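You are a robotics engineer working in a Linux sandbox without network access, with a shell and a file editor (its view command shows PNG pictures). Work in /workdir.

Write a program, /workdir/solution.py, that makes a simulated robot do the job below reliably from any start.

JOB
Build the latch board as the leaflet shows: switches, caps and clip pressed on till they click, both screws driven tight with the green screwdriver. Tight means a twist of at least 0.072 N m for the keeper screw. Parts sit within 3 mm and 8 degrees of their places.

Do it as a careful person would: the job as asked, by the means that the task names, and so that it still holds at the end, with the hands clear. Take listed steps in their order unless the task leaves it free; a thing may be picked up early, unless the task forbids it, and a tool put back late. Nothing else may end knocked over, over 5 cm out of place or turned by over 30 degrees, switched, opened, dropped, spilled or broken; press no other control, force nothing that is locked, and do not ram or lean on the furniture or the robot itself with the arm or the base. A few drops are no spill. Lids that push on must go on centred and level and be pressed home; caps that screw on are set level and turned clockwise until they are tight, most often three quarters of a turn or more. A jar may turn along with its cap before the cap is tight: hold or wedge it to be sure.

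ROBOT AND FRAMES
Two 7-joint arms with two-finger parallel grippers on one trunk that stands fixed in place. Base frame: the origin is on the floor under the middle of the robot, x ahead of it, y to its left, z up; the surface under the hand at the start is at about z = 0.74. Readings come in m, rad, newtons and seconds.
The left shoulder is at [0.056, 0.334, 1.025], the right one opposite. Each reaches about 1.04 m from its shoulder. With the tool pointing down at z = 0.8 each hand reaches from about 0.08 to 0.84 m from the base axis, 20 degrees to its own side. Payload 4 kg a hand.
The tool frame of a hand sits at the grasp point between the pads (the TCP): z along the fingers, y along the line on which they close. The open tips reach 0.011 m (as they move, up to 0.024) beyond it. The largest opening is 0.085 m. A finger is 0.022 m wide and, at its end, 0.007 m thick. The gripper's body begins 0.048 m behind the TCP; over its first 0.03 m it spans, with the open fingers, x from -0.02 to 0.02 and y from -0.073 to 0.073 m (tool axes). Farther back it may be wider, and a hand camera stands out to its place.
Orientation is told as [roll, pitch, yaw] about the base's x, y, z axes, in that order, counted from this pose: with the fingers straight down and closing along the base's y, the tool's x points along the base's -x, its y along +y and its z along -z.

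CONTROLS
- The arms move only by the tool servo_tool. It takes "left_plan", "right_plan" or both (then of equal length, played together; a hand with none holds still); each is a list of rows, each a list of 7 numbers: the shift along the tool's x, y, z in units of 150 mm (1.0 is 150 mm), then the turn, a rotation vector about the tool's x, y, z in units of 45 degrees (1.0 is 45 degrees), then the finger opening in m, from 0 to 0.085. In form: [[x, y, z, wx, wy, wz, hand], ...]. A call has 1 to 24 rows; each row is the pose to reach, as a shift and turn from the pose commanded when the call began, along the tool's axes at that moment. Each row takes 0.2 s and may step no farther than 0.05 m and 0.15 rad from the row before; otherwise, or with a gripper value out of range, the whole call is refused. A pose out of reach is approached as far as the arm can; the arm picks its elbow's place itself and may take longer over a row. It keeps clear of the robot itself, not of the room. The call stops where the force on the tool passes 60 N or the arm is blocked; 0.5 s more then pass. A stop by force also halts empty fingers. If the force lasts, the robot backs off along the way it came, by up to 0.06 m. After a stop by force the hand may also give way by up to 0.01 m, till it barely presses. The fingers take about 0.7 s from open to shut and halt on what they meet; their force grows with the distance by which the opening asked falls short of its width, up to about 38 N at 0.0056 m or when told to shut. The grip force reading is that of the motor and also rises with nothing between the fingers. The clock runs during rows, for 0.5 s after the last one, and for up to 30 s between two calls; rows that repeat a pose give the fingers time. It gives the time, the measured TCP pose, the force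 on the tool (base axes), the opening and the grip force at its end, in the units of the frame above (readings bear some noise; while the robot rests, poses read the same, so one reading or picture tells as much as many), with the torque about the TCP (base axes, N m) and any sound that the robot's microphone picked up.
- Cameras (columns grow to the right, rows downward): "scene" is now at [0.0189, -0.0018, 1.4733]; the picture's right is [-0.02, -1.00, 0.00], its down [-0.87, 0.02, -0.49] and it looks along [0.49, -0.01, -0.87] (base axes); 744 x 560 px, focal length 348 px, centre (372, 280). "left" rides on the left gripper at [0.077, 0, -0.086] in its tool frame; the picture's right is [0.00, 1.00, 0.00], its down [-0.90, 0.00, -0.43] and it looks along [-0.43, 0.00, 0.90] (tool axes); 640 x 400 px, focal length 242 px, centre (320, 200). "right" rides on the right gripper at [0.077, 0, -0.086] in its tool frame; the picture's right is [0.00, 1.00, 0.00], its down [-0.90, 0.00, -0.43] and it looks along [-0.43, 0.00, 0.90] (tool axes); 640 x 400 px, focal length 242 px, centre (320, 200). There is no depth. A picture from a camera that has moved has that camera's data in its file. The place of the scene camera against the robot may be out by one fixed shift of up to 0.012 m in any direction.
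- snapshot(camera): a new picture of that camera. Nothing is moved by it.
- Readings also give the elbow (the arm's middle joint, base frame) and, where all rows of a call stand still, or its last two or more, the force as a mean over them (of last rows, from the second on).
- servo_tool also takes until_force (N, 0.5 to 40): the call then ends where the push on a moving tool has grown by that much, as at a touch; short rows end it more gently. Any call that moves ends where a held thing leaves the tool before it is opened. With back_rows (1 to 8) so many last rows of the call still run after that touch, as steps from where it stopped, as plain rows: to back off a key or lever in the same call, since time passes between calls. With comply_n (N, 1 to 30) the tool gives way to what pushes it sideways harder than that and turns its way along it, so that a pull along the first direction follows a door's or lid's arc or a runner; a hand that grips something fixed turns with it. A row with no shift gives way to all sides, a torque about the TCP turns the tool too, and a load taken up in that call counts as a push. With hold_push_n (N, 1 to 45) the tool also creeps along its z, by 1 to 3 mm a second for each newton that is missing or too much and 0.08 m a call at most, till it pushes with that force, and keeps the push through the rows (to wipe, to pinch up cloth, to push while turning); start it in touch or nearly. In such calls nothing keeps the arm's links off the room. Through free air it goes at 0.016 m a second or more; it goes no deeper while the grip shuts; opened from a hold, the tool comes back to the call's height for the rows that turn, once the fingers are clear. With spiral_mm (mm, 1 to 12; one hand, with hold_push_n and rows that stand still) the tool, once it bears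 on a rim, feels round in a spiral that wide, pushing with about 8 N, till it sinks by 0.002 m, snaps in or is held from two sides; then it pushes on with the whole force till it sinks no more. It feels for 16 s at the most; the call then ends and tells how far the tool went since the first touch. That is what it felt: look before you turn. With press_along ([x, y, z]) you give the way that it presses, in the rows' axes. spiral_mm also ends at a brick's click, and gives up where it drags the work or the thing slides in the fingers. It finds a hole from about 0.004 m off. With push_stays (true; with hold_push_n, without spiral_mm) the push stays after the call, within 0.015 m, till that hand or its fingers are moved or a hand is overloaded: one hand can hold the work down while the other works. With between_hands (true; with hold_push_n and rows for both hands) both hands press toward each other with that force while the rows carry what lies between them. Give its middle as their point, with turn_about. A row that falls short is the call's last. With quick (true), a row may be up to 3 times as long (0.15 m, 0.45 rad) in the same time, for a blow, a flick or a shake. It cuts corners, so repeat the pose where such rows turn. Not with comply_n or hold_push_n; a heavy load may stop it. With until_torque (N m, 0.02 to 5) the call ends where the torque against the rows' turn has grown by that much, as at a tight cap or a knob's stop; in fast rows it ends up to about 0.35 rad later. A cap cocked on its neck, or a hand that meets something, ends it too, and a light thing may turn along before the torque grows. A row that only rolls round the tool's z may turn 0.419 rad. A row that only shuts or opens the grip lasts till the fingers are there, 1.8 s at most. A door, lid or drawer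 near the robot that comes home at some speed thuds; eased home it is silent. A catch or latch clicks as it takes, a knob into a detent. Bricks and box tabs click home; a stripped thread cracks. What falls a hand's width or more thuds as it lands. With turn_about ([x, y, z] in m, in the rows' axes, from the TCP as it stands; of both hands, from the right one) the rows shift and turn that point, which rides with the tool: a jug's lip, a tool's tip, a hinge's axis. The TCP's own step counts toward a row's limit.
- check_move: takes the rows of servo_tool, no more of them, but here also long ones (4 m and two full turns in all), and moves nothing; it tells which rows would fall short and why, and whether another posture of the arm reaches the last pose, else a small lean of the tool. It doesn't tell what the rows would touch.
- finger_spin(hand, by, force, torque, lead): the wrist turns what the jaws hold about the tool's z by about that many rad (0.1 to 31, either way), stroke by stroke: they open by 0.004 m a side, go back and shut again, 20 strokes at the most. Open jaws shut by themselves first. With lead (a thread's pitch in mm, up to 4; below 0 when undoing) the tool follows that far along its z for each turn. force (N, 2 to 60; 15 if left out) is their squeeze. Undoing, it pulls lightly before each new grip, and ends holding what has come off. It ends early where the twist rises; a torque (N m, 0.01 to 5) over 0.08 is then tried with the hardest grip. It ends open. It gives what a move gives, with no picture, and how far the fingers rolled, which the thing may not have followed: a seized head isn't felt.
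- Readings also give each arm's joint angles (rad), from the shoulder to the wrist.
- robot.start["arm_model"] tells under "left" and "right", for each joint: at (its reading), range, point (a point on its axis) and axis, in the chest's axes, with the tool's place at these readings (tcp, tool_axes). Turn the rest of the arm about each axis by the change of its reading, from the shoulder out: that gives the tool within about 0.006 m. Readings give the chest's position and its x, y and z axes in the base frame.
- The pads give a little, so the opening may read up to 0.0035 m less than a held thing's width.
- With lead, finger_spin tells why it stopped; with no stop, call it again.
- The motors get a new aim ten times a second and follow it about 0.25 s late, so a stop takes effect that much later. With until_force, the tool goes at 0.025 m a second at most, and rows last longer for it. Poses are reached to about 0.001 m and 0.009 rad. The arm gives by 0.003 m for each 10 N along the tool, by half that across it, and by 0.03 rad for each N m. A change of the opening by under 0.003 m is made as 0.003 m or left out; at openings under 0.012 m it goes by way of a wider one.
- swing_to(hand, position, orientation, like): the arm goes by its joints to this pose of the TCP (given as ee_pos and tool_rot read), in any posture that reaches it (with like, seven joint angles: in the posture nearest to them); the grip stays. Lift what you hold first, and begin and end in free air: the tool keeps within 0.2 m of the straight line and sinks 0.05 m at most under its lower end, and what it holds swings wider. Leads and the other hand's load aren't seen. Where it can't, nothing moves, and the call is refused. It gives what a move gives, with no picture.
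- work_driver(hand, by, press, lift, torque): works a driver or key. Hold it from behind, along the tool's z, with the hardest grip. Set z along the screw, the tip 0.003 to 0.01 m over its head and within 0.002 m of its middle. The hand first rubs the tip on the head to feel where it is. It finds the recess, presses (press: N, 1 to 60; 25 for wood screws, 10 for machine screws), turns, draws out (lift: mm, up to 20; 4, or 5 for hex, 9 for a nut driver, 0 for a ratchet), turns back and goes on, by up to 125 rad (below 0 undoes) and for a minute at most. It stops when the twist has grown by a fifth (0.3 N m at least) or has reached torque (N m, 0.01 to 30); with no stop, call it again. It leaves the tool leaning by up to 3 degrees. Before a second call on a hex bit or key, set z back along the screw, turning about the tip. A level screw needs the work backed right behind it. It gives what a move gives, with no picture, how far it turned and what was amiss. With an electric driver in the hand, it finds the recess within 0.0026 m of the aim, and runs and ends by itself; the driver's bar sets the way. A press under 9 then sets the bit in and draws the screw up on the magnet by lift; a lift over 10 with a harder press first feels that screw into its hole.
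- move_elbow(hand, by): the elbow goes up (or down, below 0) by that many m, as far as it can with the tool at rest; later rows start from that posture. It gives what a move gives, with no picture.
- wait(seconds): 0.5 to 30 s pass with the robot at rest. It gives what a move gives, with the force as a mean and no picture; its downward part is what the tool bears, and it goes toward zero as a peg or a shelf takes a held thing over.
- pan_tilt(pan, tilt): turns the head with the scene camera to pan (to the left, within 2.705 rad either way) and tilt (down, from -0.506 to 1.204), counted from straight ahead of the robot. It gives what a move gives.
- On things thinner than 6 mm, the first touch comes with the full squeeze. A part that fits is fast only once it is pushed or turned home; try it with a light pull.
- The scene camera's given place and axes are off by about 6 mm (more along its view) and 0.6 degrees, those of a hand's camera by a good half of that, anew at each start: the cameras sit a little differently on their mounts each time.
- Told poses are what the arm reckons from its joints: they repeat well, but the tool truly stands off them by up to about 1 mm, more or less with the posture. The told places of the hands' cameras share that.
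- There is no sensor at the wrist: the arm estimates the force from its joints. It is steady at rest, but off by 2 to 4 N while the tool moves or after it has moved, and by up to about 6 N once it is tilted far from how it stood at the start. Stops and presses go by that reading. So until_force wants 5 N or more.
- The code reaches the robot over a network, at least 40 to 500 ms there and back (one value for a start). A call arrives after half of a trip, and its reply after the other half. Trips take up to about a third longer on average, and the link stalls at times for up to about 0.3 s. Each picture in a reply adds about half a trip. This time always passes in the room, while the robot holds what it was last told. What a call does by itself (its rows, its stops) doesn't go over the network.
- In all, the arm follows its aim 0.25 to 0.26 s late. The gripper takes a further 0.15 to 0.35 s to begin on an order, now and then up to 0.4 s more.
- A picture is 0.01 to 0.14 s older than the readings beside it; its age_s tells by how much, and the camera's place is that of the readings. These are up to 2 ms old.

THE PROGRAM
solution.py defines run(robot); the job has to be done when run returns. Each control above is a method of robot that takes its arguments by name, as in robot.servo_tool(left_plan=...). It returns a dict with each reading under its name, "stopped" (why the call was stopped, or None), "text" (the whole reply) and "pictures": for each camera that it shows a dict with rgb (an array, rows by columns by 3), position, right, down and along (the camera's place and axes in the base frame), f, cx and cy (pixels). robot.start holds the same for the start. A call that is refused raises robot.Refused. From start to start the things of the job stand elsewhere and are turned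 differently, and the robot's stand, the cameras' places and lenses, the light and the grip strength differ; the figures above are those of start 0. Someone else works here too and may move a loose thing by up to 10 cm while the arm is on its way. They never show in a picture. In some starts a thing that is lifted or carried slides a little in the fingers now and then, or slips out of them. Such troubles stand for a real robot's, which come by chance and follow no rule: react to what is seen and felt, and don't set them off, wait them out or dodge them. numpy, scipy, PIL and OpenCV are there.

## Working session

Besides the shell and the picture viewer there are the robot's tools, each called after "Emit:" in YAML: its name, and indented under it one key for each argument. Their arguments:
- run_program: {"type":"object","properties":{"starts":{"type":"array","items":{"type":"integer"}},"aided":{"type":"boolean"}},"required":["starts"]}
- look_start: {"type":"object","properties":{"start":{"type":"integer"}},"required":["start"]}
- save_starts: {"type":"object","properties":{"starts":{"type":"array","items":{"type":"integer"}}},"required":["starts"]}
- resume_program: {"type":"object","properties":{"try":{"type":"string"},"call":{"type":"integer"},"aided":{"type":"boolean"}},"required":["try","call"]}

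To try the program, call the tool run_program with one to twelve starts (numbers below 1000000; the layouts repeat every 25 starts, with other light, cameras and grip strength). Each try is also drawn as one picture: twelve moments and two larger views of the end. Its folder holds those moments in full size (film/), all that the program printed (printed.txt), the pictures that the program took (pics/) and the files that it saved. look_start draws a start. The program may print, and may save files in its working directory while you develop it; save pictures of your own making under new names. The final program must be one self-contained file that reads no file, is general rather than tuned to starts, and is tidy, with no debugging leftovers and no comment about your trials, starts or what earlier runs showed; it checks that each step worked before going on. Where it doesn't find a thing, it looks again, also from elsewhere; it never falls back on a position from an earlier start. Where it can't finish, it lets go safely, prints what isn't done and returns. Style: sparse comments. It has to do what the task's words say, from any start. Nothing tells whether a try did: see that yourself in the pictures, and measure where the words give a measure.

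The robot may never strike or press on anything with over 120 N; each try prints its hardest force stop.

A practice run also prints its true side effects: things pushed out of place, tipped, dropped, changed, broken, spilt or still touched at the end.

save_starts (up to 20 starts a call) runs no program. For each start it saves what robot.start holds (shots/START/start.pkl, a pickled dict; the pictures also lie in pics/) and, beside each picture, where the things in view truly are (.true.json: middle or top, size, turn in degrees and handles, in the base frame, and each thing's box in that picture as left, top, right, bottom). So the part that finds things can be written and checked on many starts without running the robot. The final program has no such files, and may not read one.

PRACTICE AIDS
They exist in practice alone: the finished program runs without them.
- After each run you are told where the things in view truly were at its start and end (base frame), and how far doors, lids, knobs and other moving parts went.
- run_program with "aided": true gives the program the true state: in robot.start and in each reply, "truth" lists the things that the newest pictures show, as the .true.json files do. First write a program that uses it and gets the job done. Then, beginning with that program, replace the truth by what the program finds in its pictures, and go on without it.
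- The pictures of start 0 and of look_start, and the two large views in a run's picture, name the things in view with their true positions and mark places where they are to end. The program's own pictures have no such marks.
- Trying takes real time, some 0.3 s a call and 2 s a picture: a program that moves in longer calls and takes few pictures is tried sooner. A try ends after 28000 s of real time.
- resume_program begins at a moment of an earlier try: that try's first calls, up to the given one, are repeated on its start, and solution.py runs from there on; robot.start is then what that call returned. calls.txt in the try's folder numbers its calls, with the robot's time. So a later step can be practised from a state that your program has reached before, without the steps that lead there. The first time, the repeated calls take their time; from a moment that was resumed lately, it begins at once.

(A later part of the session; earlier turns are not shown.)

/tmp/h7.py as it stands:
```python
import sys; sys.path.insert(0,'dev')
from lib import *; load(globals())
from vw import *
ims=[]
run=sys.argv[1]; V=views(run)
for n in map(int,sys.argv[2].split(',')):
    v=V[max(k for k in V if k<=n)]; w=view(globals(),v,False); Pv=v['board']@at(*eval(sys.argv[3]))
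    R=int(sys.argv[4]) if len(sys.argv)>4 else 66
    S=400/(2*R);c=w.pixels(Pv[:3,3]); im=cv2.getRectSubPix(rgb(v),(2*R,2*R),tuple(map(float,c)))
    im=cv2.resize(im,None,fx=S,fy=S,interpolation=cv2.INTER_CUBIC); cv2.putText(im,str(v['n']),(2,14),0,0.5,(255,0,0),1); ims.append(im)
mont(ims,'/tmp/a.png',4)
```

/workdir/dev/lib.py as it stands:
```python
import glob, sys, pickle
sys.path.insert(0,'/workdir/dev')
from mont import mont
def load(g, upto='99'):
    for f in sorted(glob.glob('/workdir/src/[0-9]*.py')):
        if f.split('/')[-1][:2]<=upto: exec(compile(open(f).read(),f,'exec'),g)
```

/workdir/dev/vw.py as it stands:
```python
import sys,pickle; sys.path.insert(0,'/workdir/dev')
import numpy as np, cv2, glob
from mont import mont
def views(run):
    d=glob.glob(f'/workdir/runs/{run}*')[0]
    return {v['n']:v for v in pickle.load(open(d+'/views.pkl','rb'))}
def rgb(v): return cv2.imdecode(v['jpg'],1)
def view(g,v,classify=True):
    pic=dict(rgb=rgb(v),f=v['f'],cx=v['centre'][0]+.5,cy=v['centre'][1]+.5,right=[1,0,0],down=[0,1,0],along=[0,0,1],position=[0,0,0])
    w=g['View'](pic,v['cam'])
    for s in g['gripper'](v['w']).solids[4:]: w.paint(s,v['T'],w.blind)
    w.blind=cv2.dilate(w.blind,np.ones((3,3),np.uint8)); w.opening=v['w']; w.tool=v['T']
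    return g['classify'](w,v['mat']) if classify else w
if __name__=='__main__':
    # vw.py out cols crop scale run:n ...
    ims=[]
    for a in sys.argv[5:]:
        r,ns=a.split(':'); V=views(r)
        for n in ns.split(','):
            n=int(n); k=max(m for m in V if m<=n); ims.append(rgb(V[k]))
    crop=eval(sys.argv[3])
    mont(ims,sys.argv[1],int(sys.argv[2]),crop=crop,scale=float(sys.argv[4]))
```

```bash
cd /workdir/runs; cat 041_start24/printed.txt | head -40; grep -n "drive\|sunk\|twirl\|line_up\|head_lean\|!!" 041_start24/log.txt | cut -c1-170 | head -150
```

```text
trouble: the cap slid in the fingers
trouble: the screwdriver slid off the screw
trouble: the screwdriver slipped out
trouble: the screwdriver slid off the screw
trouble: the screwdriver slipped out
136: 177    302   !! insert Trouble the cap slid in the fingers
137: 177    302  !! install Trouble the cap slid in the fingers
370: 432    811  = find (<screwdriver r0 [ 472.7 -214.3] yaw77 s0.91>)
371: 432    811  lose  <screwdriver r0 [ 472.7 -214.3] yaw77 s0.91>
372: 432    811   search  screwdriver [ 472.7 -214.3  752.5] (0.26 0.2 0.26)
377: 437    824  = find (<screwdriver r0 [ 473.3 -212.4] yaw78 s0.89>)
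378: 437    824  drive  <screw -94,30>
379: 437    824   fetch_driver  R
380: 437    824    take  screwdriver ([500.   0. 860.][-35.2  35.2  84.9]) L
381: 437    824     = find (<screwdriver r0 [ 473.3 -212.4] yaw78 s0.89>)
383: 440    832     = approach <screwdriver r0 [ 473.6 -212.7] yaw77 s0.85>
384: 440    832     pick  <screwdriver r0 [ 473.6 -212.7] yaw77 s0.85> <T L w25/37 lean9 roll0 st0.0 ->-1 g[ 0.   0.  13.2]>
389: 449    847     = measure_driver found None tip [114.3  -0.5   1.3] d[ 2.8 -1.5 -5.1] r[ 0.   1.6 -0.5]
393: 456    859     = measure_driver found None tip [  0.2  -0.9 155.7] d[ 0.9 -0.6  0.2] r[ 0.   0.3 -0. ]
403: 470    889   = head_lean [ 0. -0. -0.]
405: 471    889   = line_up tip [  0.9  -0.2 157.3] head [672.2  64.1 778.3]
407: 474    895   = sunk 0.00337
410: 476    905   = twirl False
411: 476    905   = sunk 0.00589
413: 480    913   = line_up tip [  0.9  -0.1 157.3] head [673.1  65.5 778.1]
415: 483    917   = sunk 0.00258
418: 485    926   = twirl False
420: 487    929   !! sunk Trouble the screwdriver slid off the screw
421: 487    929  !! drive Trouble the screwdriver slid off the screw
422: 487    929  recover  the screwdriver slid off the screw
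423: 487    929  drive  <screw -94,30>
424: 487    929   fetch_driver  R
426: 491    943    !! true_up Dropped the screwdriver slipped out
427: 491    943   !! fetch_driver Dropped the screwdriver slipped out
428: 491    943  !! drive Dropped the screwdriver slipped out
429: 491    943  recover  the screwdriver slipped out
430: 491    943   retrieve  screwdriver [500.1   4.7 740. ]
431: 491    943    search  screwdriver [500.1   4.7 740. ] (0.26 0.2)
436: 496    955  drive  <screw -94,30>
437: 496    955   fetch_driver  R
438: 496    955    take  screwdriver ([500.   0. 860.][-35.2  35.2  84.9]) L
439: 496    955     = find (<screwdriver r0 [417.6  18.7] yaw59 s0.86>)
441: 498    959     = approach <screwdriver r0 [417.6  18.9] yaw59 s0.82>
442: 498    959     pick  <screwdriver r0 [417.6  18.9] yaw59 s0.82> <T L w25/37 lean11 roll0 st0.1 ->-1 g[ 1.   0.  13.7]>
447: 507    974     = measure_driver found None tip [111.3  -0.9  41. ] d[ 0.9 -0.2  1. ] r[ 0.  -0.5  0. ]
451: 514    985     = measure_driver found None tip [ -0.    0.9 154.6] d[ 0.2  1.2 -1.1] r[-0.6 -0.2  0. ]
461: 528   1014   = head_lean [-0.  0.  0.]
463: 529   1014   = line_up tip [  0.5   0.7 156.7] head [673.3  65.3 778.1]
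465: 532   1021   = sunk 0.00372
468: 534   1030   = twirl False
469: 534   1030   = sunk 0.0055
471: 538   1038   = line_up tip [  0.5   0.9 156.7] head [672.1  65.1 777.9]
473: 541   1043   = sunk 0.00478
476: 543   1052   = twirl False
477: 543   1052   = sunk 0.00579
479: 547   1060   = line_up tip [  0.5   0.6 156.7] head [672.6  65.2 778.1]
481: 550   1064   = sunk 0.006
484: 552   1073   = twirl False
485: 552   1073   = sunk 0.00643
487: 556   1082   = line_up tip [  0.5   0.9 156.7] head [672.3  64.7 778. ]
489: 559   1086   = sunk 0.0061
492: 561   1096   = twirl False
493: 561   1096   = sunk 0.00698
495: 565   1104   = line_up tip [  0.5   0.9 156.7] head [673.   65.5 777.9]
497: 568   1109   = sunk 0.00685
500: 570   1119   = twirl False
501: 570   1119   = sunk 0.00761
503: 574   1127   = line_up tip [  0.5   0.9 156.7] head [672.4  64.9 778.1]
505: 577   1132   = sunk 0.00762
508: 579   1141   = twirl False
509: 579   1141   = sunk 0.00838
511: 583   1150   = line_up tip [  0.5   0.9 156.7] head [672.9  64.8 778.1]
513: 586   1154   = sunk 0.00831
516: 588   1164   = twirl False
517: 588   1164   = sunk 0.00905
519: 592   1173   = line_up tip [  0.5   0.6 156.7] head [673.4  65.4 778. ]
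521: 595   1178   = sunk 0.00771
524: 597   1188   = twirl True
526: 598   1189   = twirl True
528: 599   1190   = twirl True
529: 599   1190   = sunk 0.00902
531: 603   1197  = drive 
532: 603   1197  drive  <screw 94,30>
533: 603   1197   fetch_driver  R
543: 619   1235   = head_lean [-0. -0.  0.]
545: 620   1235   = line_up tip [ -4.    0.3 156.5] head [ 672.7 -123.3  777.6]
548: 625   1246   !! sunk Trouble the screwdriver slid off the screw
549: 625   1246  !! drive Trouble the screwdriver slid off the screw
550: 625   1246  recover  the screwdriver slid off the screw
551: 625   1246  drive  <screw 94,30>
552: 625   1246   fetch_driver  R
558: 638   1278    !! hand_over Dropped the screwdriver slipped out
559: 638   1278   !! fetch_driver Dropped the screwdriver slipped out
560: 638   1278  !! drive Dropped the screwdriver slipped out
561: 638   1278  recover  the screwdriver slipped out
562: 638   1278   retrieve  screwdriver [500.5   0.5 740. ]
563: 638   1278    search  screwdriver [500.5   0.5 740. ] (0.26 0.2)
571: 646   1300  drive  <screw 94,30>
572: 646   1300   fetch_driver  R
573: 646   1300    take  screwdriver ([500.   0. 860.][-35.2  35.2  84.9]) L
574: 646   1300     = find (<screwdriver r0 [442.8  16.5] yaw56 s0.85>)
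576: 650   1312     = approach <screwdriver r0 [443.5  17.8] yaw56 s0.86>
577: 650   1312     pick  <screwdriver r0 [443.5  17.8] yaw56 s0.86> <T L w25/37 lean9 roll0 st0.0 ->-1 g[ 0.   0.  13.2]>
582: 659   1327     = measure_driver found None tip [111.2  -0.2   3.4] d[-2.4 -0.  -0.7] r[-0.   0.8 -0.1]
586: 666   1338     = measure_driver found None tip [  0.5  -1.5 155.1] d[ 0.9 -1.6  0.1] r[ 0.7  0.3 -0. ]
596: 679   1367   = head_lean [-0.  0.  0.]
598: 680   1367   = line_up tip [  0.9  -1.4 158.3] head [ 672.7 -123.6  777.3]
600: 683   1373   = sunk 0.00328
603: 685   1382   = twirl False
604: 685   1382   = sunk 0.00477
606: 689   1390   = line_up tip [  0.9  -1.4 158.3] head [ 673.1 -123.   777.6]
608: 692   1394   = sunk 0.00491
611: 694   1404   = twirl False
612: 694   1404   = sunk 0.00571
614: 698   1412   = line_up tip [  0.9  -1.1 158.4] head [ 672.6 -123.5  777.5]
616: 701   1416   = sunk 0.005
619: 703   1428   = twirl False
620: 703   1428   = sunk 0.00641
622: 707   1437   = line_up tip [  0.9  -1.2 158.3] head [ 672.7 -123.4  777.5]
624: 710   1441   = sunk 0.0056
627: 712   1450   = twirl False
628: 712   1450   = sunk 0.00669
630: 716   1459   = line_up tip [  0.9  -0.2 158.4] head [ 673.3 -123.   777.5]
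632: 719   1463   = sunk 0.0068
635: 721   1474   = twirl False
636: 721   1474   = sunk 0.0074
638: 725   1482   = line_up tip [  0.9  -0.7 158.4] head [ 673.1 -123.4  777.3]
640: 728   1486   = sunk 0.00676
643: 730   1495   = twirl False
644: 730   1495   = sunk 0.00786
646: 734   1503   = line_up tip [  0.9  -0.9 158.4] head [ 672.7 -123.6  777.4]
648: 737   1508   = sunk 0.00775
651: 739   1518   = twirl False
652: 739   1518   = sunk 0.00865
654: 743   1526   = line_up tip [  0.9  -0.1 158.4] head [ 673.2 -123.9  777.4]
656: 746   1530   = sunk 0.00835
659: 748   1540   = twirl False
660: 748   1540   = sunk 0.00916
662: 752   1548   = line_up tip [  0.9  -0.7 158.4] head [ 672.1 -123.8  777.2]
664: 755   1554   = sunk 0.0091
666: 756   1558   = twirl True
668: 757   1559   = twirl True
670: 758   1560   = twirl True
671: 758   1560   = sunk 0.00919
673: 762   1567  = drive 
674: 762   1567  return_driver 
676: 767   1578    = measure_driver found None tip [ -0.2  -0.4 155.2] d[-1.1  0.3 -3.1] r[-0.1 -0.4  0. ]
680: 774   1590    = measure_driver found None tip [113.2  -0.9   3.2] d[-0.9 -0.7  1.9] r[ 0.  -0.9 -0.5]
684: 783   1608   = find (<screwdriver r0 [ 473.3 -212.4] yaw78 s1.00>)
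685: 783   1608   lose  <screwdriver r0 [ 473.3 -212.4] yaw78 s1.00>
686: 783   1608    search  screwdriver [ 473.3 -212.4  752.5] (0.26 0.2 0.26)
690: 787   1618   = find (<screwdriver r0 [ 477.3 -210.9] yaw79 s0.94>)
```

```bash
cd /workdir/runs; stat -c '%y %n' 041_start19/solution.py 041_start19/calls.txt 041_start19/film.png 041_start21/film.png 036_start12/solution.py 036_start12/log.txt 036_start17/log.txt 036_start13/log.txt; ls 041_start19/film; ls -la --time-style=full-iso 041_start19/pics | head -8;  ls -la --time-style=full-iso 041_start19/pics | tail -3; nproc; uptime
```

```text
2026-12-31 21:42:29.804394570 +0000 041_start19/solution.py
1970-01-01 00:00:00.000000000 +0000 041_start19/calls.txt
1970-01-01 00:00:00.000000000 +0000 041_start19/film.png
1970-01-01 00:00:00.000000000 +0000 041_start21/film.png
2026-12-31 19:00:33.239175126 +0000 036_start12/solution.py
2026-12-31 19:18:14.281441282 +0000 036_start12/log.txt
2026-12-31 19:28:13.133421074 +0000 036_start17/log.txt
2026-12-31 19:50:26.360001531 +0000 036_start13/log.txt
00_0s.png
01_41s.png
02_89s.png
03_145s.png
04_236s.png
05_364s.png
06_508s.png
07_705s.png
08_870s.png
09_1078s.png
10_1261s.png
11_1485s.png
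total 45640
drwxr-xr-x 2 agent agent  12288 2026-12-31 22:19:17.836883837 +0000 .
drwxr-xr-x 4 agent agent   4096 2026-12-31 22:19:54.540309794 +0000 ..
-rw-r--r-- 1 agent agent    195 1970-01-01 00:00:00.000000000 +0000 000_left.json
-rw-r--r-- 1 agent agent 323131 1970-01-01 00:00:00.000000000 +0000 000_left.png
-rw-r--r-- 1 agent agent    195 1970-01-01 00:00:00.000000000 +0000 000_right.json
-rw-r--r-- 1 agent agent 291458 1970-01-01 00:00:00.000000000 +0000 000_right.png
-rw-r--r-- 1 agent agent    197 1970-01-01 00:00:00.000000000 +0000 000_scene.json
-rw-r--r-- 1 agent agent 320415 1970-01-01 00:00:00.000000000 +0000 749_right.png
-rw-r--r-- 1 agent agent    200 1970-01-01 00:00:00.000000000 +0000 751_right.json
-rw-r--r-- 1 agent agent 294243 1970-01-01 00:00:00.000000000 +0000 751_right.png
2
 00:26:04 up 1 day,  4:19,  0 users,  load average: 0.00, 0.00, 0.00
```

View /workdir/runs/041_start19/film.png

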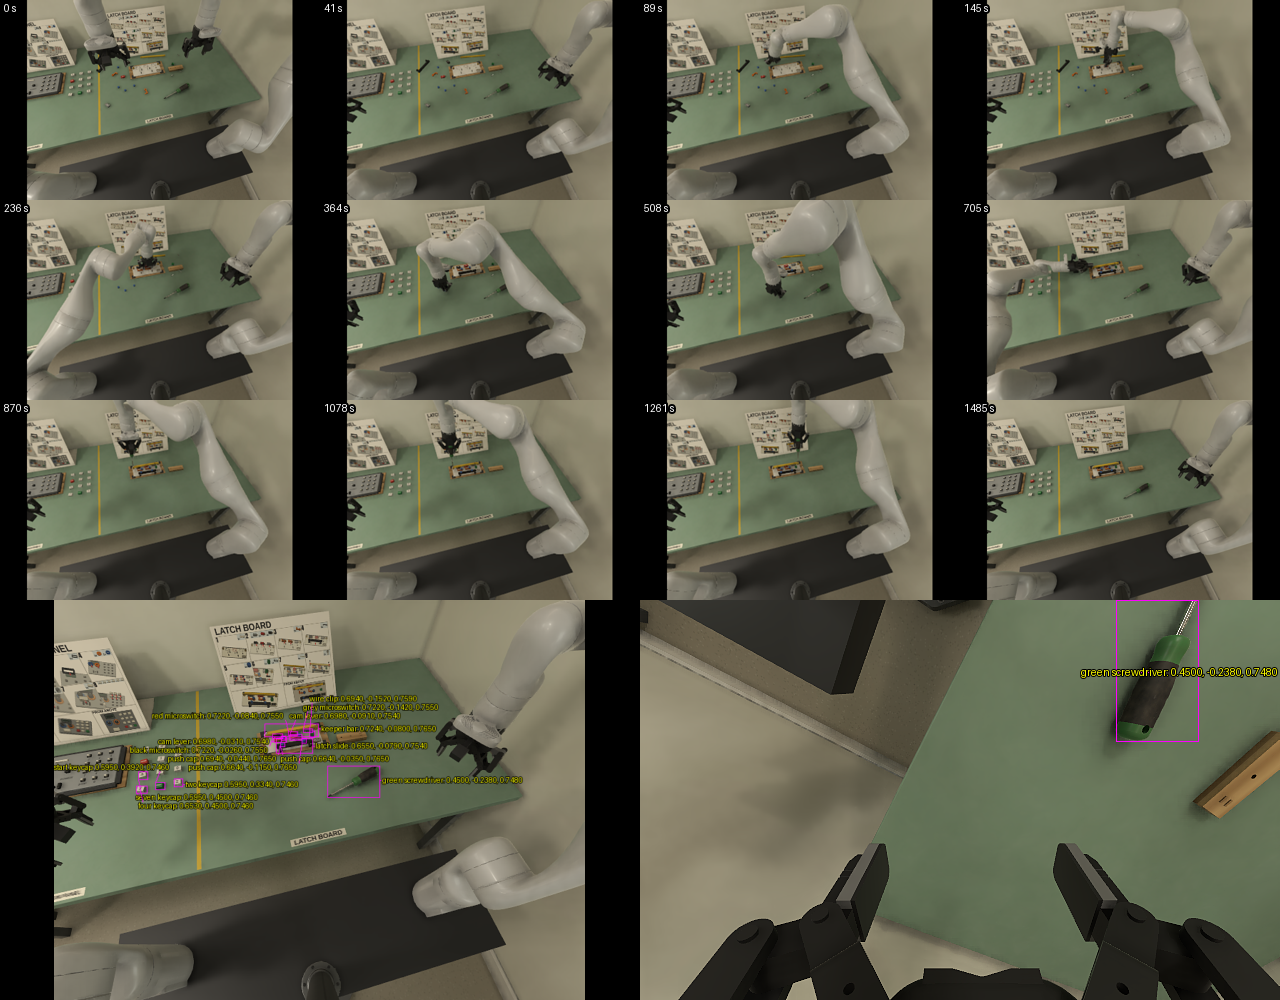

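```bash
cd /workdir/runs; stat -c '%y %n' 041_start*; ls -lt --time-style=full-iso /tmp/*.py /tmp/*.png | head -12; ls -lt --time-style=full-iso /tmp/bash_jobs.*/ | head -60 | awk '{print $7}' | cut -c1-8 | tr '\n' ' '
```

```text
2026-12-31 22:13:26.552293429 +0000 041_start18
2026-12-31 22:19:54.540309794 +0000 041_start19
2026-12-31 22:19:37.048309056 +0000 041_start20
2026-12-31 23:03:50.560420976 +0000 041_start21
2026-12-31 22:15:43.708299214 +0000 041_start22
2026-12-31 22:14:06.528295115 +0000 041_start23
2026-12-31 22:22:01.404315144 +0000 041_start24
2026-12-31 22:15:44.404299243 +0000 041_start37
-rw-r--r-- 1 agent agent 1005674 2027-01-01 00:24:18.140624596 +0000 /tmp/a.png
-rw-r--r-- 1 agent agent    3377 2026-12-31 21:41:23.816212331 +0000 /tmp/e1.py
-rw-r--r-- 1 agent agent    1287 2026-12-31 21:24:38.684169936 +0000 /tmp/p1.py
-rw-r--r-- 1 agent agent     577 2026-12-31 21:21:24.396246850 +0000 /tmp/h7.py
-rw-r--r-- 1 agent agent     838 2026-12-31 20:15:12.606835117 +0000 /tmp/h6.py
-rw-r--r-- 1 agent agent     906 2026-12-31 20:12:11.875986595 +0000 /tmp/h5.py
-rw-r--r-- 1 agent agent     761 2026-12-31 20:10:17.639981777 +0000 /tmp/h4.py
-rw-r--r-- 1 agent agent     813 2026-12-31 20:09:41.695460961 +0000 /tmp/h3.py
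-rw-r--r-- 1 agent agent    1336 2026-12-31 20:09:04.615978600 +0000 /tmp/h2.py
-rw-r--r-- 1 agent agent    1036 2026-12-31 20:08:36.239977500 +0000 /tmp/h1.py
-rw-r--r-- 1 agent agent    1912 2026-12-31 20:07:16.711974146 +0000 /tmp/c15.py
-rw-r--r-- 1 agent agent     304 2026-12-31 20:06:03.249885776 +0000 /tmp/c14.py
 00:26:15 
```

```bash
cd /workdir/runs; grep -n "install  <screw" -A200 041_start22/log.txt | cut -c1-230 | head -90; grep -n "install  <spring" -A32 041_start22/log.txt | cut -c1-200 | head -120
```

```text
246: 309    578  install  <screw -94,30>
247- 309    578   align_bar  <keeper bar 0,30>
248- 309    578    inspect  [672.2 -80.  760.6] 0.19 ()
249- 311    582    = inspect pic311
250- 311    582    = measure_board (pic311) found 0.683 d[-0.2 -0.3  0.1] r[-0. -0.  0.]
251- 311    582    = find_bar pic311 [-0.   0.2  0.4][-0.   0.1  0.1] 0.88
252- 311    582   take  screw ..
253- 311    582    = find (<screw r0 [ 791.9 -183.1] yaw36 s0.88> <screw r0 [ 671.8 -275.7] yaw-47 s0.95>)
254- 311    582    = plan <T R w8/20 lean14 roll0 st0.2 ->0 g[-7.   0.  21.5]>
255- 313    587    = approach <screw r0 [ 791.7 -182.9] yaw32 s0.89>
256- 313    587    pick  <screw r0 [ 791.7 -182.9] yaw32 s0.89> <T R w8/20 lean14 roll0 st0.1 ->0 g[-7.   0.  21.5]>
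257- 315    592     . r 6 {'until_force': 6} [ 799.6 -177.5  766. ] F [-4.1  1.8  1.7] Mz-0.02 w19.6 
258- 317    595    lay_down  R [465.3   0.  744.3][-116.9    0.   136.9] 0
259- 319    603     . r 6 {'until_force': 6} [461.3   0.4 766. ] F [-1.6  1.2 -1.5] Mz0.26 w8.8 stopped in row 6 (right hand): FORCE
260- 322    607    = find (<screw r0 [471.1  -0. ] yaw180 s0.89> <screw r0 [ 671.8 -275.7] yaw-47 s0.95>)
261- 322    607    = plan <T L w8/20 lean1 roll0 st0.0 ->-1 g[-6.5  0.  20.9]>
262- 326    616    = approach <screw r0 [472.3   0.3] yaw-176 s0.86>
263- 326    616    pick  <screw r0 [472.3   0.3] yaw-176 s0.86> <T L w8/20 lean1 roll0 st0.0 ->-1 g[-6.5  0.  20.9]>
264- 328    620     . l 6 {'until_force': 6} [457.4  -0.9 764.5] F [ 0.8  1.2 -0.3] Mz0.12 w20.4 stopped in row 6 (left hand): FORCE
265- 330    623   = take <T L w8/20 lean1 roll0 st0.0 ->-1 g[-6.5  0.  20.9]>
266- 330    623   insert  L <screw -94,30> [672.1  13.7 773.8][  0.1  -0.1 -90.1]
267- 332    628    . l 0 {'hand': 'left', 'by': 0.04616864114074414} [571.9  16.8 821.5] F [ 4.   2.7 -1.4] Mz-0.32 w9.2 
268- 334    631    = measure_hold pic334 ok True d[-0.3 -0.2 -0. ] r[-0.  -0.1 -0.5]
269- 334    631    = measure_board (pic334) found 0.43 d[-0.2  0.5 -0.1] r[ 0. -0. -0.]
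270- 334    631    thread_bar  L <screw -94,30> pic334 [671.6  33.4 786.2][ 76.  -77.   64.8]
271- 336    635     . l 5 {'until_force': 5} [671.   33.8 791.9] F [ 5.7  4.  -1.1] Mz-0.52 w9.2 
272- 337    636    = thread_bar [671.6  33.4 786.2][ 76.  -77.   64.8]
273- 338    638    . l 5 {'until_force': 6} [671.4  33.4 788.9] F [4.2 3.7 4. ] Mz-0.52 w9.2 
274- 339    647    . l 3 {'hold_push_n': 5, 'spiral_mm': 3} [673.4  32.5 785.5] F [ 5.6  3.9 -1.9] Mz-0.67 w8.8 the left tool went since the first touch: [0.0019, -0.0008, -0.0033] | stopped in row 3 (left hand): it sank and bears
275- 339    647   = insert False
276- 342    650    = measure_board (pic342) found 0.493 d[ 1.  -1.3  0.1] r[0.  0.  0.1]
277- 342    650   = verify pic342 [0. 0. 0.] r[0. 0. 0.]
278: 342    650  install  <screw 94,30>
279- 342    650   align_bar  <keeper bar 0,30>
280- 342    650    inspect  [673.  -81.1 760.8] 0.19 ()
281- 343    652     . l 0 {'hand': 'left', 'by': 0.02279752731759543} [673.6  32.2 820.5] F [ 5.4  4.2 -2. ] Mz-0.60 w14.8 
282- 350    664    = inspect pic350
283- 350    664    = measure_board (pic350) found 0.668 d[ 0.1  0.1 -0. ] r[-0. -0. -0.]
284- 350    664    = find_bar pic350 [-0.3  0.8  0. ][0.  0.3 0.2] 0.88
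285- 350    664   take  screw ..
286- 350    664    = find (<screw r0 [ 671.8 -275.7] yaw-47 s0.95>)
287- 350    664    = plan <T R w8/20 lean1 roll0 st0.0 ->-1 g[-6.5  0.  20.9]>
288- 352    671    = approach <screw r0 [ 671.  -275.3] yaw-42 s0.88>
289- 352    671    pick  <screw r0 [ 671.  -275.3] yaw-42 s0.88> <T R w8/20 lean1 roll0 st0.0 ->-1 g[-6.5  0.  20.9]>
290- 354    675     . r 6 {'until_force': 6} [ 682.  -285.5  764. ] F [-1.6 -0.2 -0.1] Mz0.20 w20.4 stopped in row 6 (right hand): FORCE
291- 356    679   = take <T R w8/20 lean1 roll0 st0.0 ->-1 g[-6.5  0.  20.9]>
292- 356    679   insert  R <screw 94,30> [ 673.1 -175.   773.7][ 0.1  0.1 90. ]
293- 358    684    = measure_hold pic358 ok True d[ 0.3  0.1 -0. ] r[-0.  -0.  -0.1]
294- 358    684    = measure_board (pic358) found 0.623 d[-0.   0.7 -0.2] r[-0. -0. -0.]
295- 358    684    thread_bar  R <screw 94,30> pic358 [ 673.  -194.1  785.5][-76.8 -76.4 -64. ]
296- 360    688     . r 5 {'until_force': 5} [ 674.2 -193.5  789.9] F [-1.9 -4.8 -1.5] Mz-0.14 w8.8 
297- 361    690    = thread_bar [ 673.  -194.1  785.5][-76.8 -76.4 -64. ]
298- 362    691    . r 5 {'until_force': 6} [ 673.  -193.4  785.4] F [-2.2 -2.2  0.4] Mz0.07 w8.8 
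299- 363    699    . r 3 {'hold_push_n': 5, 'spiral_mm': 3} [ 673.  -193.4  785.4] F [-1.4 -3.2 -2.9] Mz-0.10 w8.8 the right tool went since the first touch: [0.0, 0.0, -0.0001] | stopped in row 3 (right hand): it sank and bears a
300- 363    699   = insert False
301- 366    702    = measure_board (pic366) found 0.598 d[-0.3 -0.2 -0.1] r[-0. -0.  0.]
302- 366    702   = verify pic366 [0. 0. 0.] r[0. 0. 0.]
303- 366    702  = find (<screwdriver r0 [ 400.8 -217.4] yaw120 s0.89>)
304- 366    702  lose  <screwdriver r0 [ 400.8 -217.4] yaw120 s0.89>
305- 366    702   search  screwdriver [ 400.8 -217.4  752.5] (0.26 0.2 0.26)
306- 366    702    inspect  [ 400.8 -217.4  752.5] 0.26 ()
307- 367    705     . r 0 {'hand': 'right', 'by': 0.09522389174535173} [ 672.9 -193.4  820.1] F [-1.2 -4.6 -3.9] Mz0.04 w14.8 
308- 371    716    = inspect pic371
309- 371    716   = search True
310- 371    716  = find (<screwdriver r0 [ 401.1 -216.8] yaw120 s0.83>)
311- 371    716  drive  <screw -94,30>
312- 371    716   fetch_driver  R
313- 371    716    take  screwdriver ([500.   0. 860.][-35.2  35.2  84.9]) L
314- 371    716     = find (<screwdriver r0 [ 401.1 -216.8] yaw120 s0.83>)
315- 371    716     = plan <T L w25/37 lean9 roll0 st0.8 ->-1 g[ 0.   0.  13.2]>
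316- 373    722     = approach <screwdriver r0 [ 401.1 -217. ] yaw120 s0.79>
317- 373    722     pick  <screwdriver r0 [ 401.1 -217. ] yaw120 s0.79> <T L w25/37 lean9 roll0 st0.8 ->-1 g[ 0.   0.  13.2]>
318- 375    728      . l 5 {'until_force': 6} [ 406.5 -226.2  764.5] F [ 2.4  0.5 -0.1] Mz0.08 w37.2 stopped in row 5 (left hand): FORCE
319- 377    730    = take <T L w25/37 lean9 roll0 st0.8 ->-1 g[ 0.   0.  13.2]>
320- 378    730    = measure_hold pic378 ok True d[-1.8 -0.   1.4] r[-0.  -0.6 -0.2]
321- 378    730    hand_over  L
322- 384    749     = measure_driver found None tip [111.2  -0.7   6.5] d[-0.6 -0.3  1.9] r[ 0.  -0.5 -0.1]
323- 385    754     . r 18 {'until_force': 10} [501.3 -34.8 893.2] F [-1.3 -0.7 -3.6] Mz-0.20 w54.8 
324- 385    754     seize  R 8
325- 387    758     = seize [0. 0. 0.][0. 0. 0.]
326- 391    762     = measure_driver found None tip [ -1.9  -3.2 158.7] d[-0.7 -3.3  3.6] r[ 1.  -0.1  0. ]
327- 397    772     = centre_bit [ -1.4  -3.9 158.9] -> [ -1.6  -3.8 160.1]
328- 397    772     = centre_bit [ -1.6  -3.8 160.1] -> [ -1.6  -3.7 160.1]
329- 397    772    = true_up found None tip [ -1.6  -3.7 160.1] d[ 0.3 -0.6  1.3] r[0.2 0.  0. ]
330- 409    798   = riding None
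331- 409    798   = measure_board (pic406 pic409) found 0.643 d[ 0.3 -0.6  0.4] r[-0.   0.   0.1]
332- 409    798   = measure_board (pic406 pic409) found 0.647 d[0.  0.  0.1] r[-0.  0.  0.]
333- 409    798   = measure_board (pic409) found 0.673 d[-0.1 -0.   0.2] r[-0.  0. -0.]
334- 409    798   = measure_board (pic409) found 0.673 d[-0.   0.   0.1] r[-0.  0. -0.]
335- 409    798   = measure_board (pic406 pic409) found 0.645 d[ 0.1  0.  -0.1] r[0. 0. 0.]
209: 273    516  install  <spring 84,-30>
210- 273    516   take  spring ..
211- 273    516    = find (<spring r0 [730.5 -72. ] yaw30 s0.97>)
212- 273    516    = plan <T R w10/22 lean5 roll0 st0.3 ->-1 g[-0.   0.  21.4]>
213- 275    518    = approach <spring r0 [730.3 -72.9] yaw-153 s0.94>
214- 275    518    pick  <spring r0 [730.3 -72.9] yaw-153 s0.94> <T R w10/22 lean5 roll0 st0.3 ->-1 g[-0.   0.  21.4]>
215- 277    523     . r 6 {'until_force': 6} [728.5 -73.6 765. ] F [-4.   0.5  2.2] Mz0.24 w20.4 
216- 279    526   = take <T R w10/22 lean5 roll0 st0.3 ->-1 g[-0.   0.  21.4]>
217- 279    526   insert  R <spring 84,-30> [ 612.4 -163.6  758.5][  0.1  -0.1 -89.9]
218- 281    530    = measure_board (pic281) found 0.714 d[ 0.3  0.1 -0. ] r[ 0.  -0.  -0.1]
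219- 283    534    . r 4 {'until_force': 6} [ 612.7 -162.7  779. ] F [-1.5  0.4 -1. ] Mz0.09 w9.2 
220- 283    534   = insert False
221- 285    536   bed  <spring 84,-30>
222- 288    541     . r 6 {'until_force': 6} [ 613.6 -163.3  786.9] F [-2.3  0.4 -0.6] Mz0.11 w0.0 stopped in row 6 (right hand): FORCE
223- 288    541    = touch 0.00284
224- 289    545    . r 17 {'hold_push_n': 7} [ 615.4 -162.1  782.6] F [-2.   1.7  6.7] Mz-0.01 w0.0 
225- 293    552     . r 6 {'until_force': 6} [ 613.  -162.7  782.9] F [-1.2 -0.4  0.7] Mz0.24 w0.0 
226- 293    552    = touch -0.00116
227- 294    553   = bed True
228- 295    553    = measure_board (pic295) found 0.746 d[-0.3 -0.2 -0.2] r[-0.  0. -0.]
229- 295    553   = verify pic295 [0. 0. 0.] r[0. 0. 0.]
230- 295    553  install  <keeper bar 0,30>
231- 295    553   take  keeper bar ..
232- 295    553    = find (<keeper bar r0 [ 554.  -158.8] yaw88 s0.98>)
233- 295    553    = plan <T R w12/24 lean0 roll0 st0.0 ->-1 g[ 0.   0.  21.3]>
234- 297    557    = approach <keeper bar r0 [ 553.4 -158.7] yaw88 s1.01>
235- 297    557    pick  <keeper bar r0 [ 553.4 -158.7] yaw88 s1.01> <T R w12/24 lean0 roll0 st0.0 ->-1 g[ 0.   0.  21.3]>
236- 299    562     . r 6 {'until_force': 6} [ 553.1 -158.7  763.7] F [-1.1  0.5 -0.2] Mz0.04 w24.8 stopped in row 6 (right hand): FORCE
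237- 301    564   = take <T R w12/24 lean0 roll0 st0.0 ->-1 g[ 0.   0.  21.3]>
238- 301    564   insert  R <keeper bar 0,30> [672.3 -79.7 761. ][  0.1  -0.1 -90. ]
239- 304    571    = measure_hold pic304 ok True d[-0.1 -0.  -0.3] r[ 0.   0.4 -0. ]
240- 304    571    = measure_board (pic304) found 0.706 d[-0.1 -0.2 -0.4] r[-0.  -0.  -0.1]
241- 306    574    . r 3 {'until_force': 6} [672.6 -79.7 786.1] F [-2.7  0.7  1.5] Mz0.20 w12.4 
```

```bash
cd /workdir/runs; grep -n "fish  spring" -A32 036_start13/log.txt | grep -v "inspect\|measure_board" | cut -c1-210 | head -70; grep -h -A3 " bed  " 04*/log.txt 036*/log.txt | grep "= touch" | awk '{printf "%.1f ", $5*1000}'; echo;  grep -h -B1 "= bed True" 04*/log.txt 036*/log.txt | grep "= touch" | awk '{printf "%.1f ", $5*1000}'; echo; sed -n '/install  <spring/,/install  <keeper bar/p' 041_start22/log.txt | head -60 | cut -c1-200
```

```text
313: 376    841    fish  spring [ 615.3 -163.   740. ] ()
323- 387    874     = hull 42 mid [ 632.6 -154.5  754.7] size [ 4.3 13.   4.3] low 753.0
333- 395    892     = hull 3156 mid [ 634.5 -159.4  760.9] size [20. 26. 25.] low 753.0
334- 395    892     = pose [ 633.  -159.1  756.9] tilt 7 
335- 395    892     = plan_pinch (R [ 634.  -173.1  780.3][ 124.2 -130.3   -0. ] 0.0219)
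336- 398    910     . r 14 {'until_force': 6} [ 634.1 -173.1  780.4] F [ 1.2  0.1 -1.8] Mz-0.06 w22.0 
337- 400    915    !! fish Trouble the fingers missed the spring
338- 400    915   !! retrieve Trouble the fingers missed the spring
339- 400    915  !! recover Trouble the fingers missed the spring
340- 400    915  recover  the fingers missed the spring
341- 401    916   retrieve  spring [ 615.3 -163.   740. ] () 3
342- 401    916    search  spring [ 615.3 -163.   740. ] (0.26 0.2)
--
348: 405    924    fish  spring [ 615.3 -163.   740. ] ()
358- 414    946     = hull 177 mid [ 632.1 -156.7  758.7] size [13.  19.5 17.3] low 753.0
368- 423    970     = hull 3761 mid [ 631.9 -156.6  760.9] size [28. 22. 24.] low 753.0
369- 423    970     = pose [ 631.7 -156.6  756.8] tilt 16 
370- 423    970     = plan_pinch (R [ 632.2 -156.5  784.9][172.9  24.2 -30.5] 0.0338)
371- 426    984     . r 14 {'until_force': 6} [ 632.3 -156.   785.4] F [-0.3 -0.3 -1.6] Mz-0.15 w34.4 
372- 427    986     . r 4  [ 632.2 -156.   785.9] F [ 0.2 -1.7  0.2] Mz-0.14 w0.0 stopped in row 1 (right hand): the held thing left the tool
373- 428    988    !! fish Trouble the fingers missed the spring
374- 428    988   !! retrieve Trouble the fingers missed the spring
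375- 428    988  !! recover Trouble the fingers missed the spring
376- 428    988  recover  the fingers missed the spring
377- 429    989   retrieve  spring [ 615.3 -163.   740. ] () 2
378- 429    989    search  spring [ 615.3 -163.   740. ] (0.26 0.2)
--
384: 435   1004    fish  spring [ 615.3 -163.   740. ] ()
394- 444   1028     = hull 221 mid [ 628.2 -157.   760.1] size [ 8.7 19.5 15.2] low 753.0
404- 452   1046     = hull 2819 mid [ 628.4 -157.2  760.7] size [14. 25. 23.] low 753.0
405- 452   1046     = pose [ 627.8 -157.6  756.4] tilt 20 
406- 452   1046     = plan_pinch (R [ 626.6 -171.5  780. ][132.9 121.4   0. ] 0.0198)
407- 454   1058     . r 14 {'until_force': 6} [ 625.8 -171.4  779.5] F [ 0.9 -1.4 -0.3] Mz0.06 w20.0 
408- 456   1062    !! fish Trouble the fingers missed the spring
409- 456   1062   !! retrieve Trouble the fingers missed the spring
410- 456   1062  !! recover Trouble the fingers missed the spring
411- 456   1062  recover  the fingers missed the spring
412- 457   1064   retrieve  spring [ 615.3 -163.   740. ] () 1
413- 457   1064    search  spring [ 615.3 -163.   740. ] (0.26 0.2)
--
419: 462   1076    fish  spring [ 615.3 -163.   740. ] ()
429- 471   1100     = hull 134 mid [ 631.2 -161.6  760.4] size [10.8 15.2 21.7] low 753.0
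439- 479   1119     = hull 3415 mid [ 633.3 -156.6  761.3] size [21. 25. 26.] low 753.0
440- 479   1119     = pose [ 631.6 -154.7  756.8] tilt 4 
441- 479   1119     = plan_pinch (R [ 627.4 -168.3  780.1][155.1  91.4   0. ] 0.0236)
442- 481   1131     . r 14 {'until_force': 6} [ 627.1 -168.4  779.8] F [ 1.2  0.  -1.9] Mz0.15 w24.0 
443- 483   1136    !! fish Trouble the fingers missed the spring
444- 483   1136   !! retrieve Trouble the fingers missed the spring
445- 483   1136  !! recover Trouble the fingers missed the spring
446- 483   1136  recover  the fingers missed the spring
447- 484   1137  install  <spring 84,-30>
448- 484   1137   take  spring ..
449- 484   1137     search  spring [ 607.6 -298.5  740. ] (0.172 0.172)
--
548: 616   1463     fish  spring [644.4 -80.  751. ]
558- 625   1488      = hull 314 mid [ 630.4 -148.7  760.3] size [ 8.7 26.  19.5] low 753.0
568- 634   1510      = hull 3847 mid [ 629.9 -150.2  762.1] size [12. 24. 24.] low 753.0
569- 634   1510      = pose [ 628.5 -149.7  756.8] tilt 9 
570- 634   1510      = plan_pinch (R [ 628.8 -149.7  784.6][ -11.3 -159.6   -2. ] 0.0331)
571- 637   1526      . r 13 {'until_force': 6} [ 628.2 -149.9  784.5] F [ 0.5  0.9 -2.6] Mz0.08 w33.2 
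572- 639   1531      set_aside  R
573- 639   1531       lay_down  R [471.    0.  744.9][ 0.  0. 45.] 0 0.02
574- 642   1542        . r 6 {'until_force': 6} [471.4   0.1 775.4] F [-0.4  0.5  1.6] Mz0.08 w21.6 stopped in row 6 (right hand): FORCE
575- 645   1547       lose  <spring r0 [471.   0.] yaw45 s0.00>
576- 645   1547        search  spring [471.    0.  744.9] (0.26 0.2 0.26)
579- 649   1558        = search True
580- 649   1558     = fish True
2.7 -0.9 3.0 -1.1 2.8 -1.0 3.1 -0.9 2.7 -0.4 -0.5 -0.8 3.4 -1.3 
-1.1 -0.9 -0.8 -1.1 -1.2 -1.0 -0.6 -0.9 -0.4 -0.5 -0.8 -0.7 -1.3 
 273    516  install  <spring 84,-30>
 273    516   take  spring ..
 273    516    = find (<spring r0 [730.5 -72. ] yaw30 s0.97>)
 273    516    = plan <T R w10/22 lean5 roll0 st0.3 ->-1 g[-0.   0.  21.4]>
 275    518    = approach <spring r0 [730.3 -72.9] yaw-153 s0.94>
 275    518    pick  <spring r0 [730.3 -72.9] yaw-153 s0.94> <T R w10/22 lean5 roll0 st0.3 ->-1 g[-0.   0.  21.4]>
 277    523     . r 6 {'until_force': 6} [728.5 -73.6 765. ] F [-4.   0.5  2.2] Mz0.24 w20.4 
 279    526   = take <T R w10/22 lean5 roll0 st0.3 ->-1 g[-0.   0.  21.4]>
 279    526   insert  R <spring 84,-30> [ 612.4 -163.6  758.5][  0.1  -0.1 -89.9]
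 281    530    = measure_board (pic281) found 0.714 d[ 0.3  0.1 -0. ] r[ 0.  -0.  -0.1]
 283    534    . r 4 {'until_force': 6} [ 612.7 -162.7  779. ] F [-1.5  0.4 -1. ] Mz0.09 w9.2 
 283    534   = insert False
 285    536   bed  <spring 84,-30>
 288    541     . r 6 {'until_force': 6} [ 613.6 -163.3  786.9] F [-2.3  0.4 -0.6] Mz0.11 w0.0 stopped in row 6 (right hand): FORCE
 288    541    = touch 0.00284
 289    545    . r 17 {'hold_push_n': 7} [ 615.4 -162.1  782.6] F [-2.   1.7  6.7] Mz-0.01 w0.0 
 293    552     . r 6 {'until_force': 6} [ 613.  -162.7  782.9] F [-1.2 -0.4  0.7] Mz0.24 w0.0 
 293    552    = touch -0.00116
 294    553   = bed True
 295    553    = measure_board (pic295) found 0.746 d[-0.3 -0.2 -0.2] r[-0.  0. -0.]
 295    553   = verify pic295 [0. 0. 0.] r[0. 0. 0.]
 295    553  install  <keeper bar 0,30>
```

```bash
cd /workdir; python /tmp/h7.py 041_start22 295,304,311,350,371,647,649,358 "(84,-20,5)" 45; python - <<'E'
import cv2
a=cv2.imread('/tmp/a.png'); cv2.imwrite('/tmp/b.png',a)
E
python /tmp/h7.py 036_start13 389,391,393,395,417,419,421,423 "(80,-20,5)" 55
```

```text
(no output)
```

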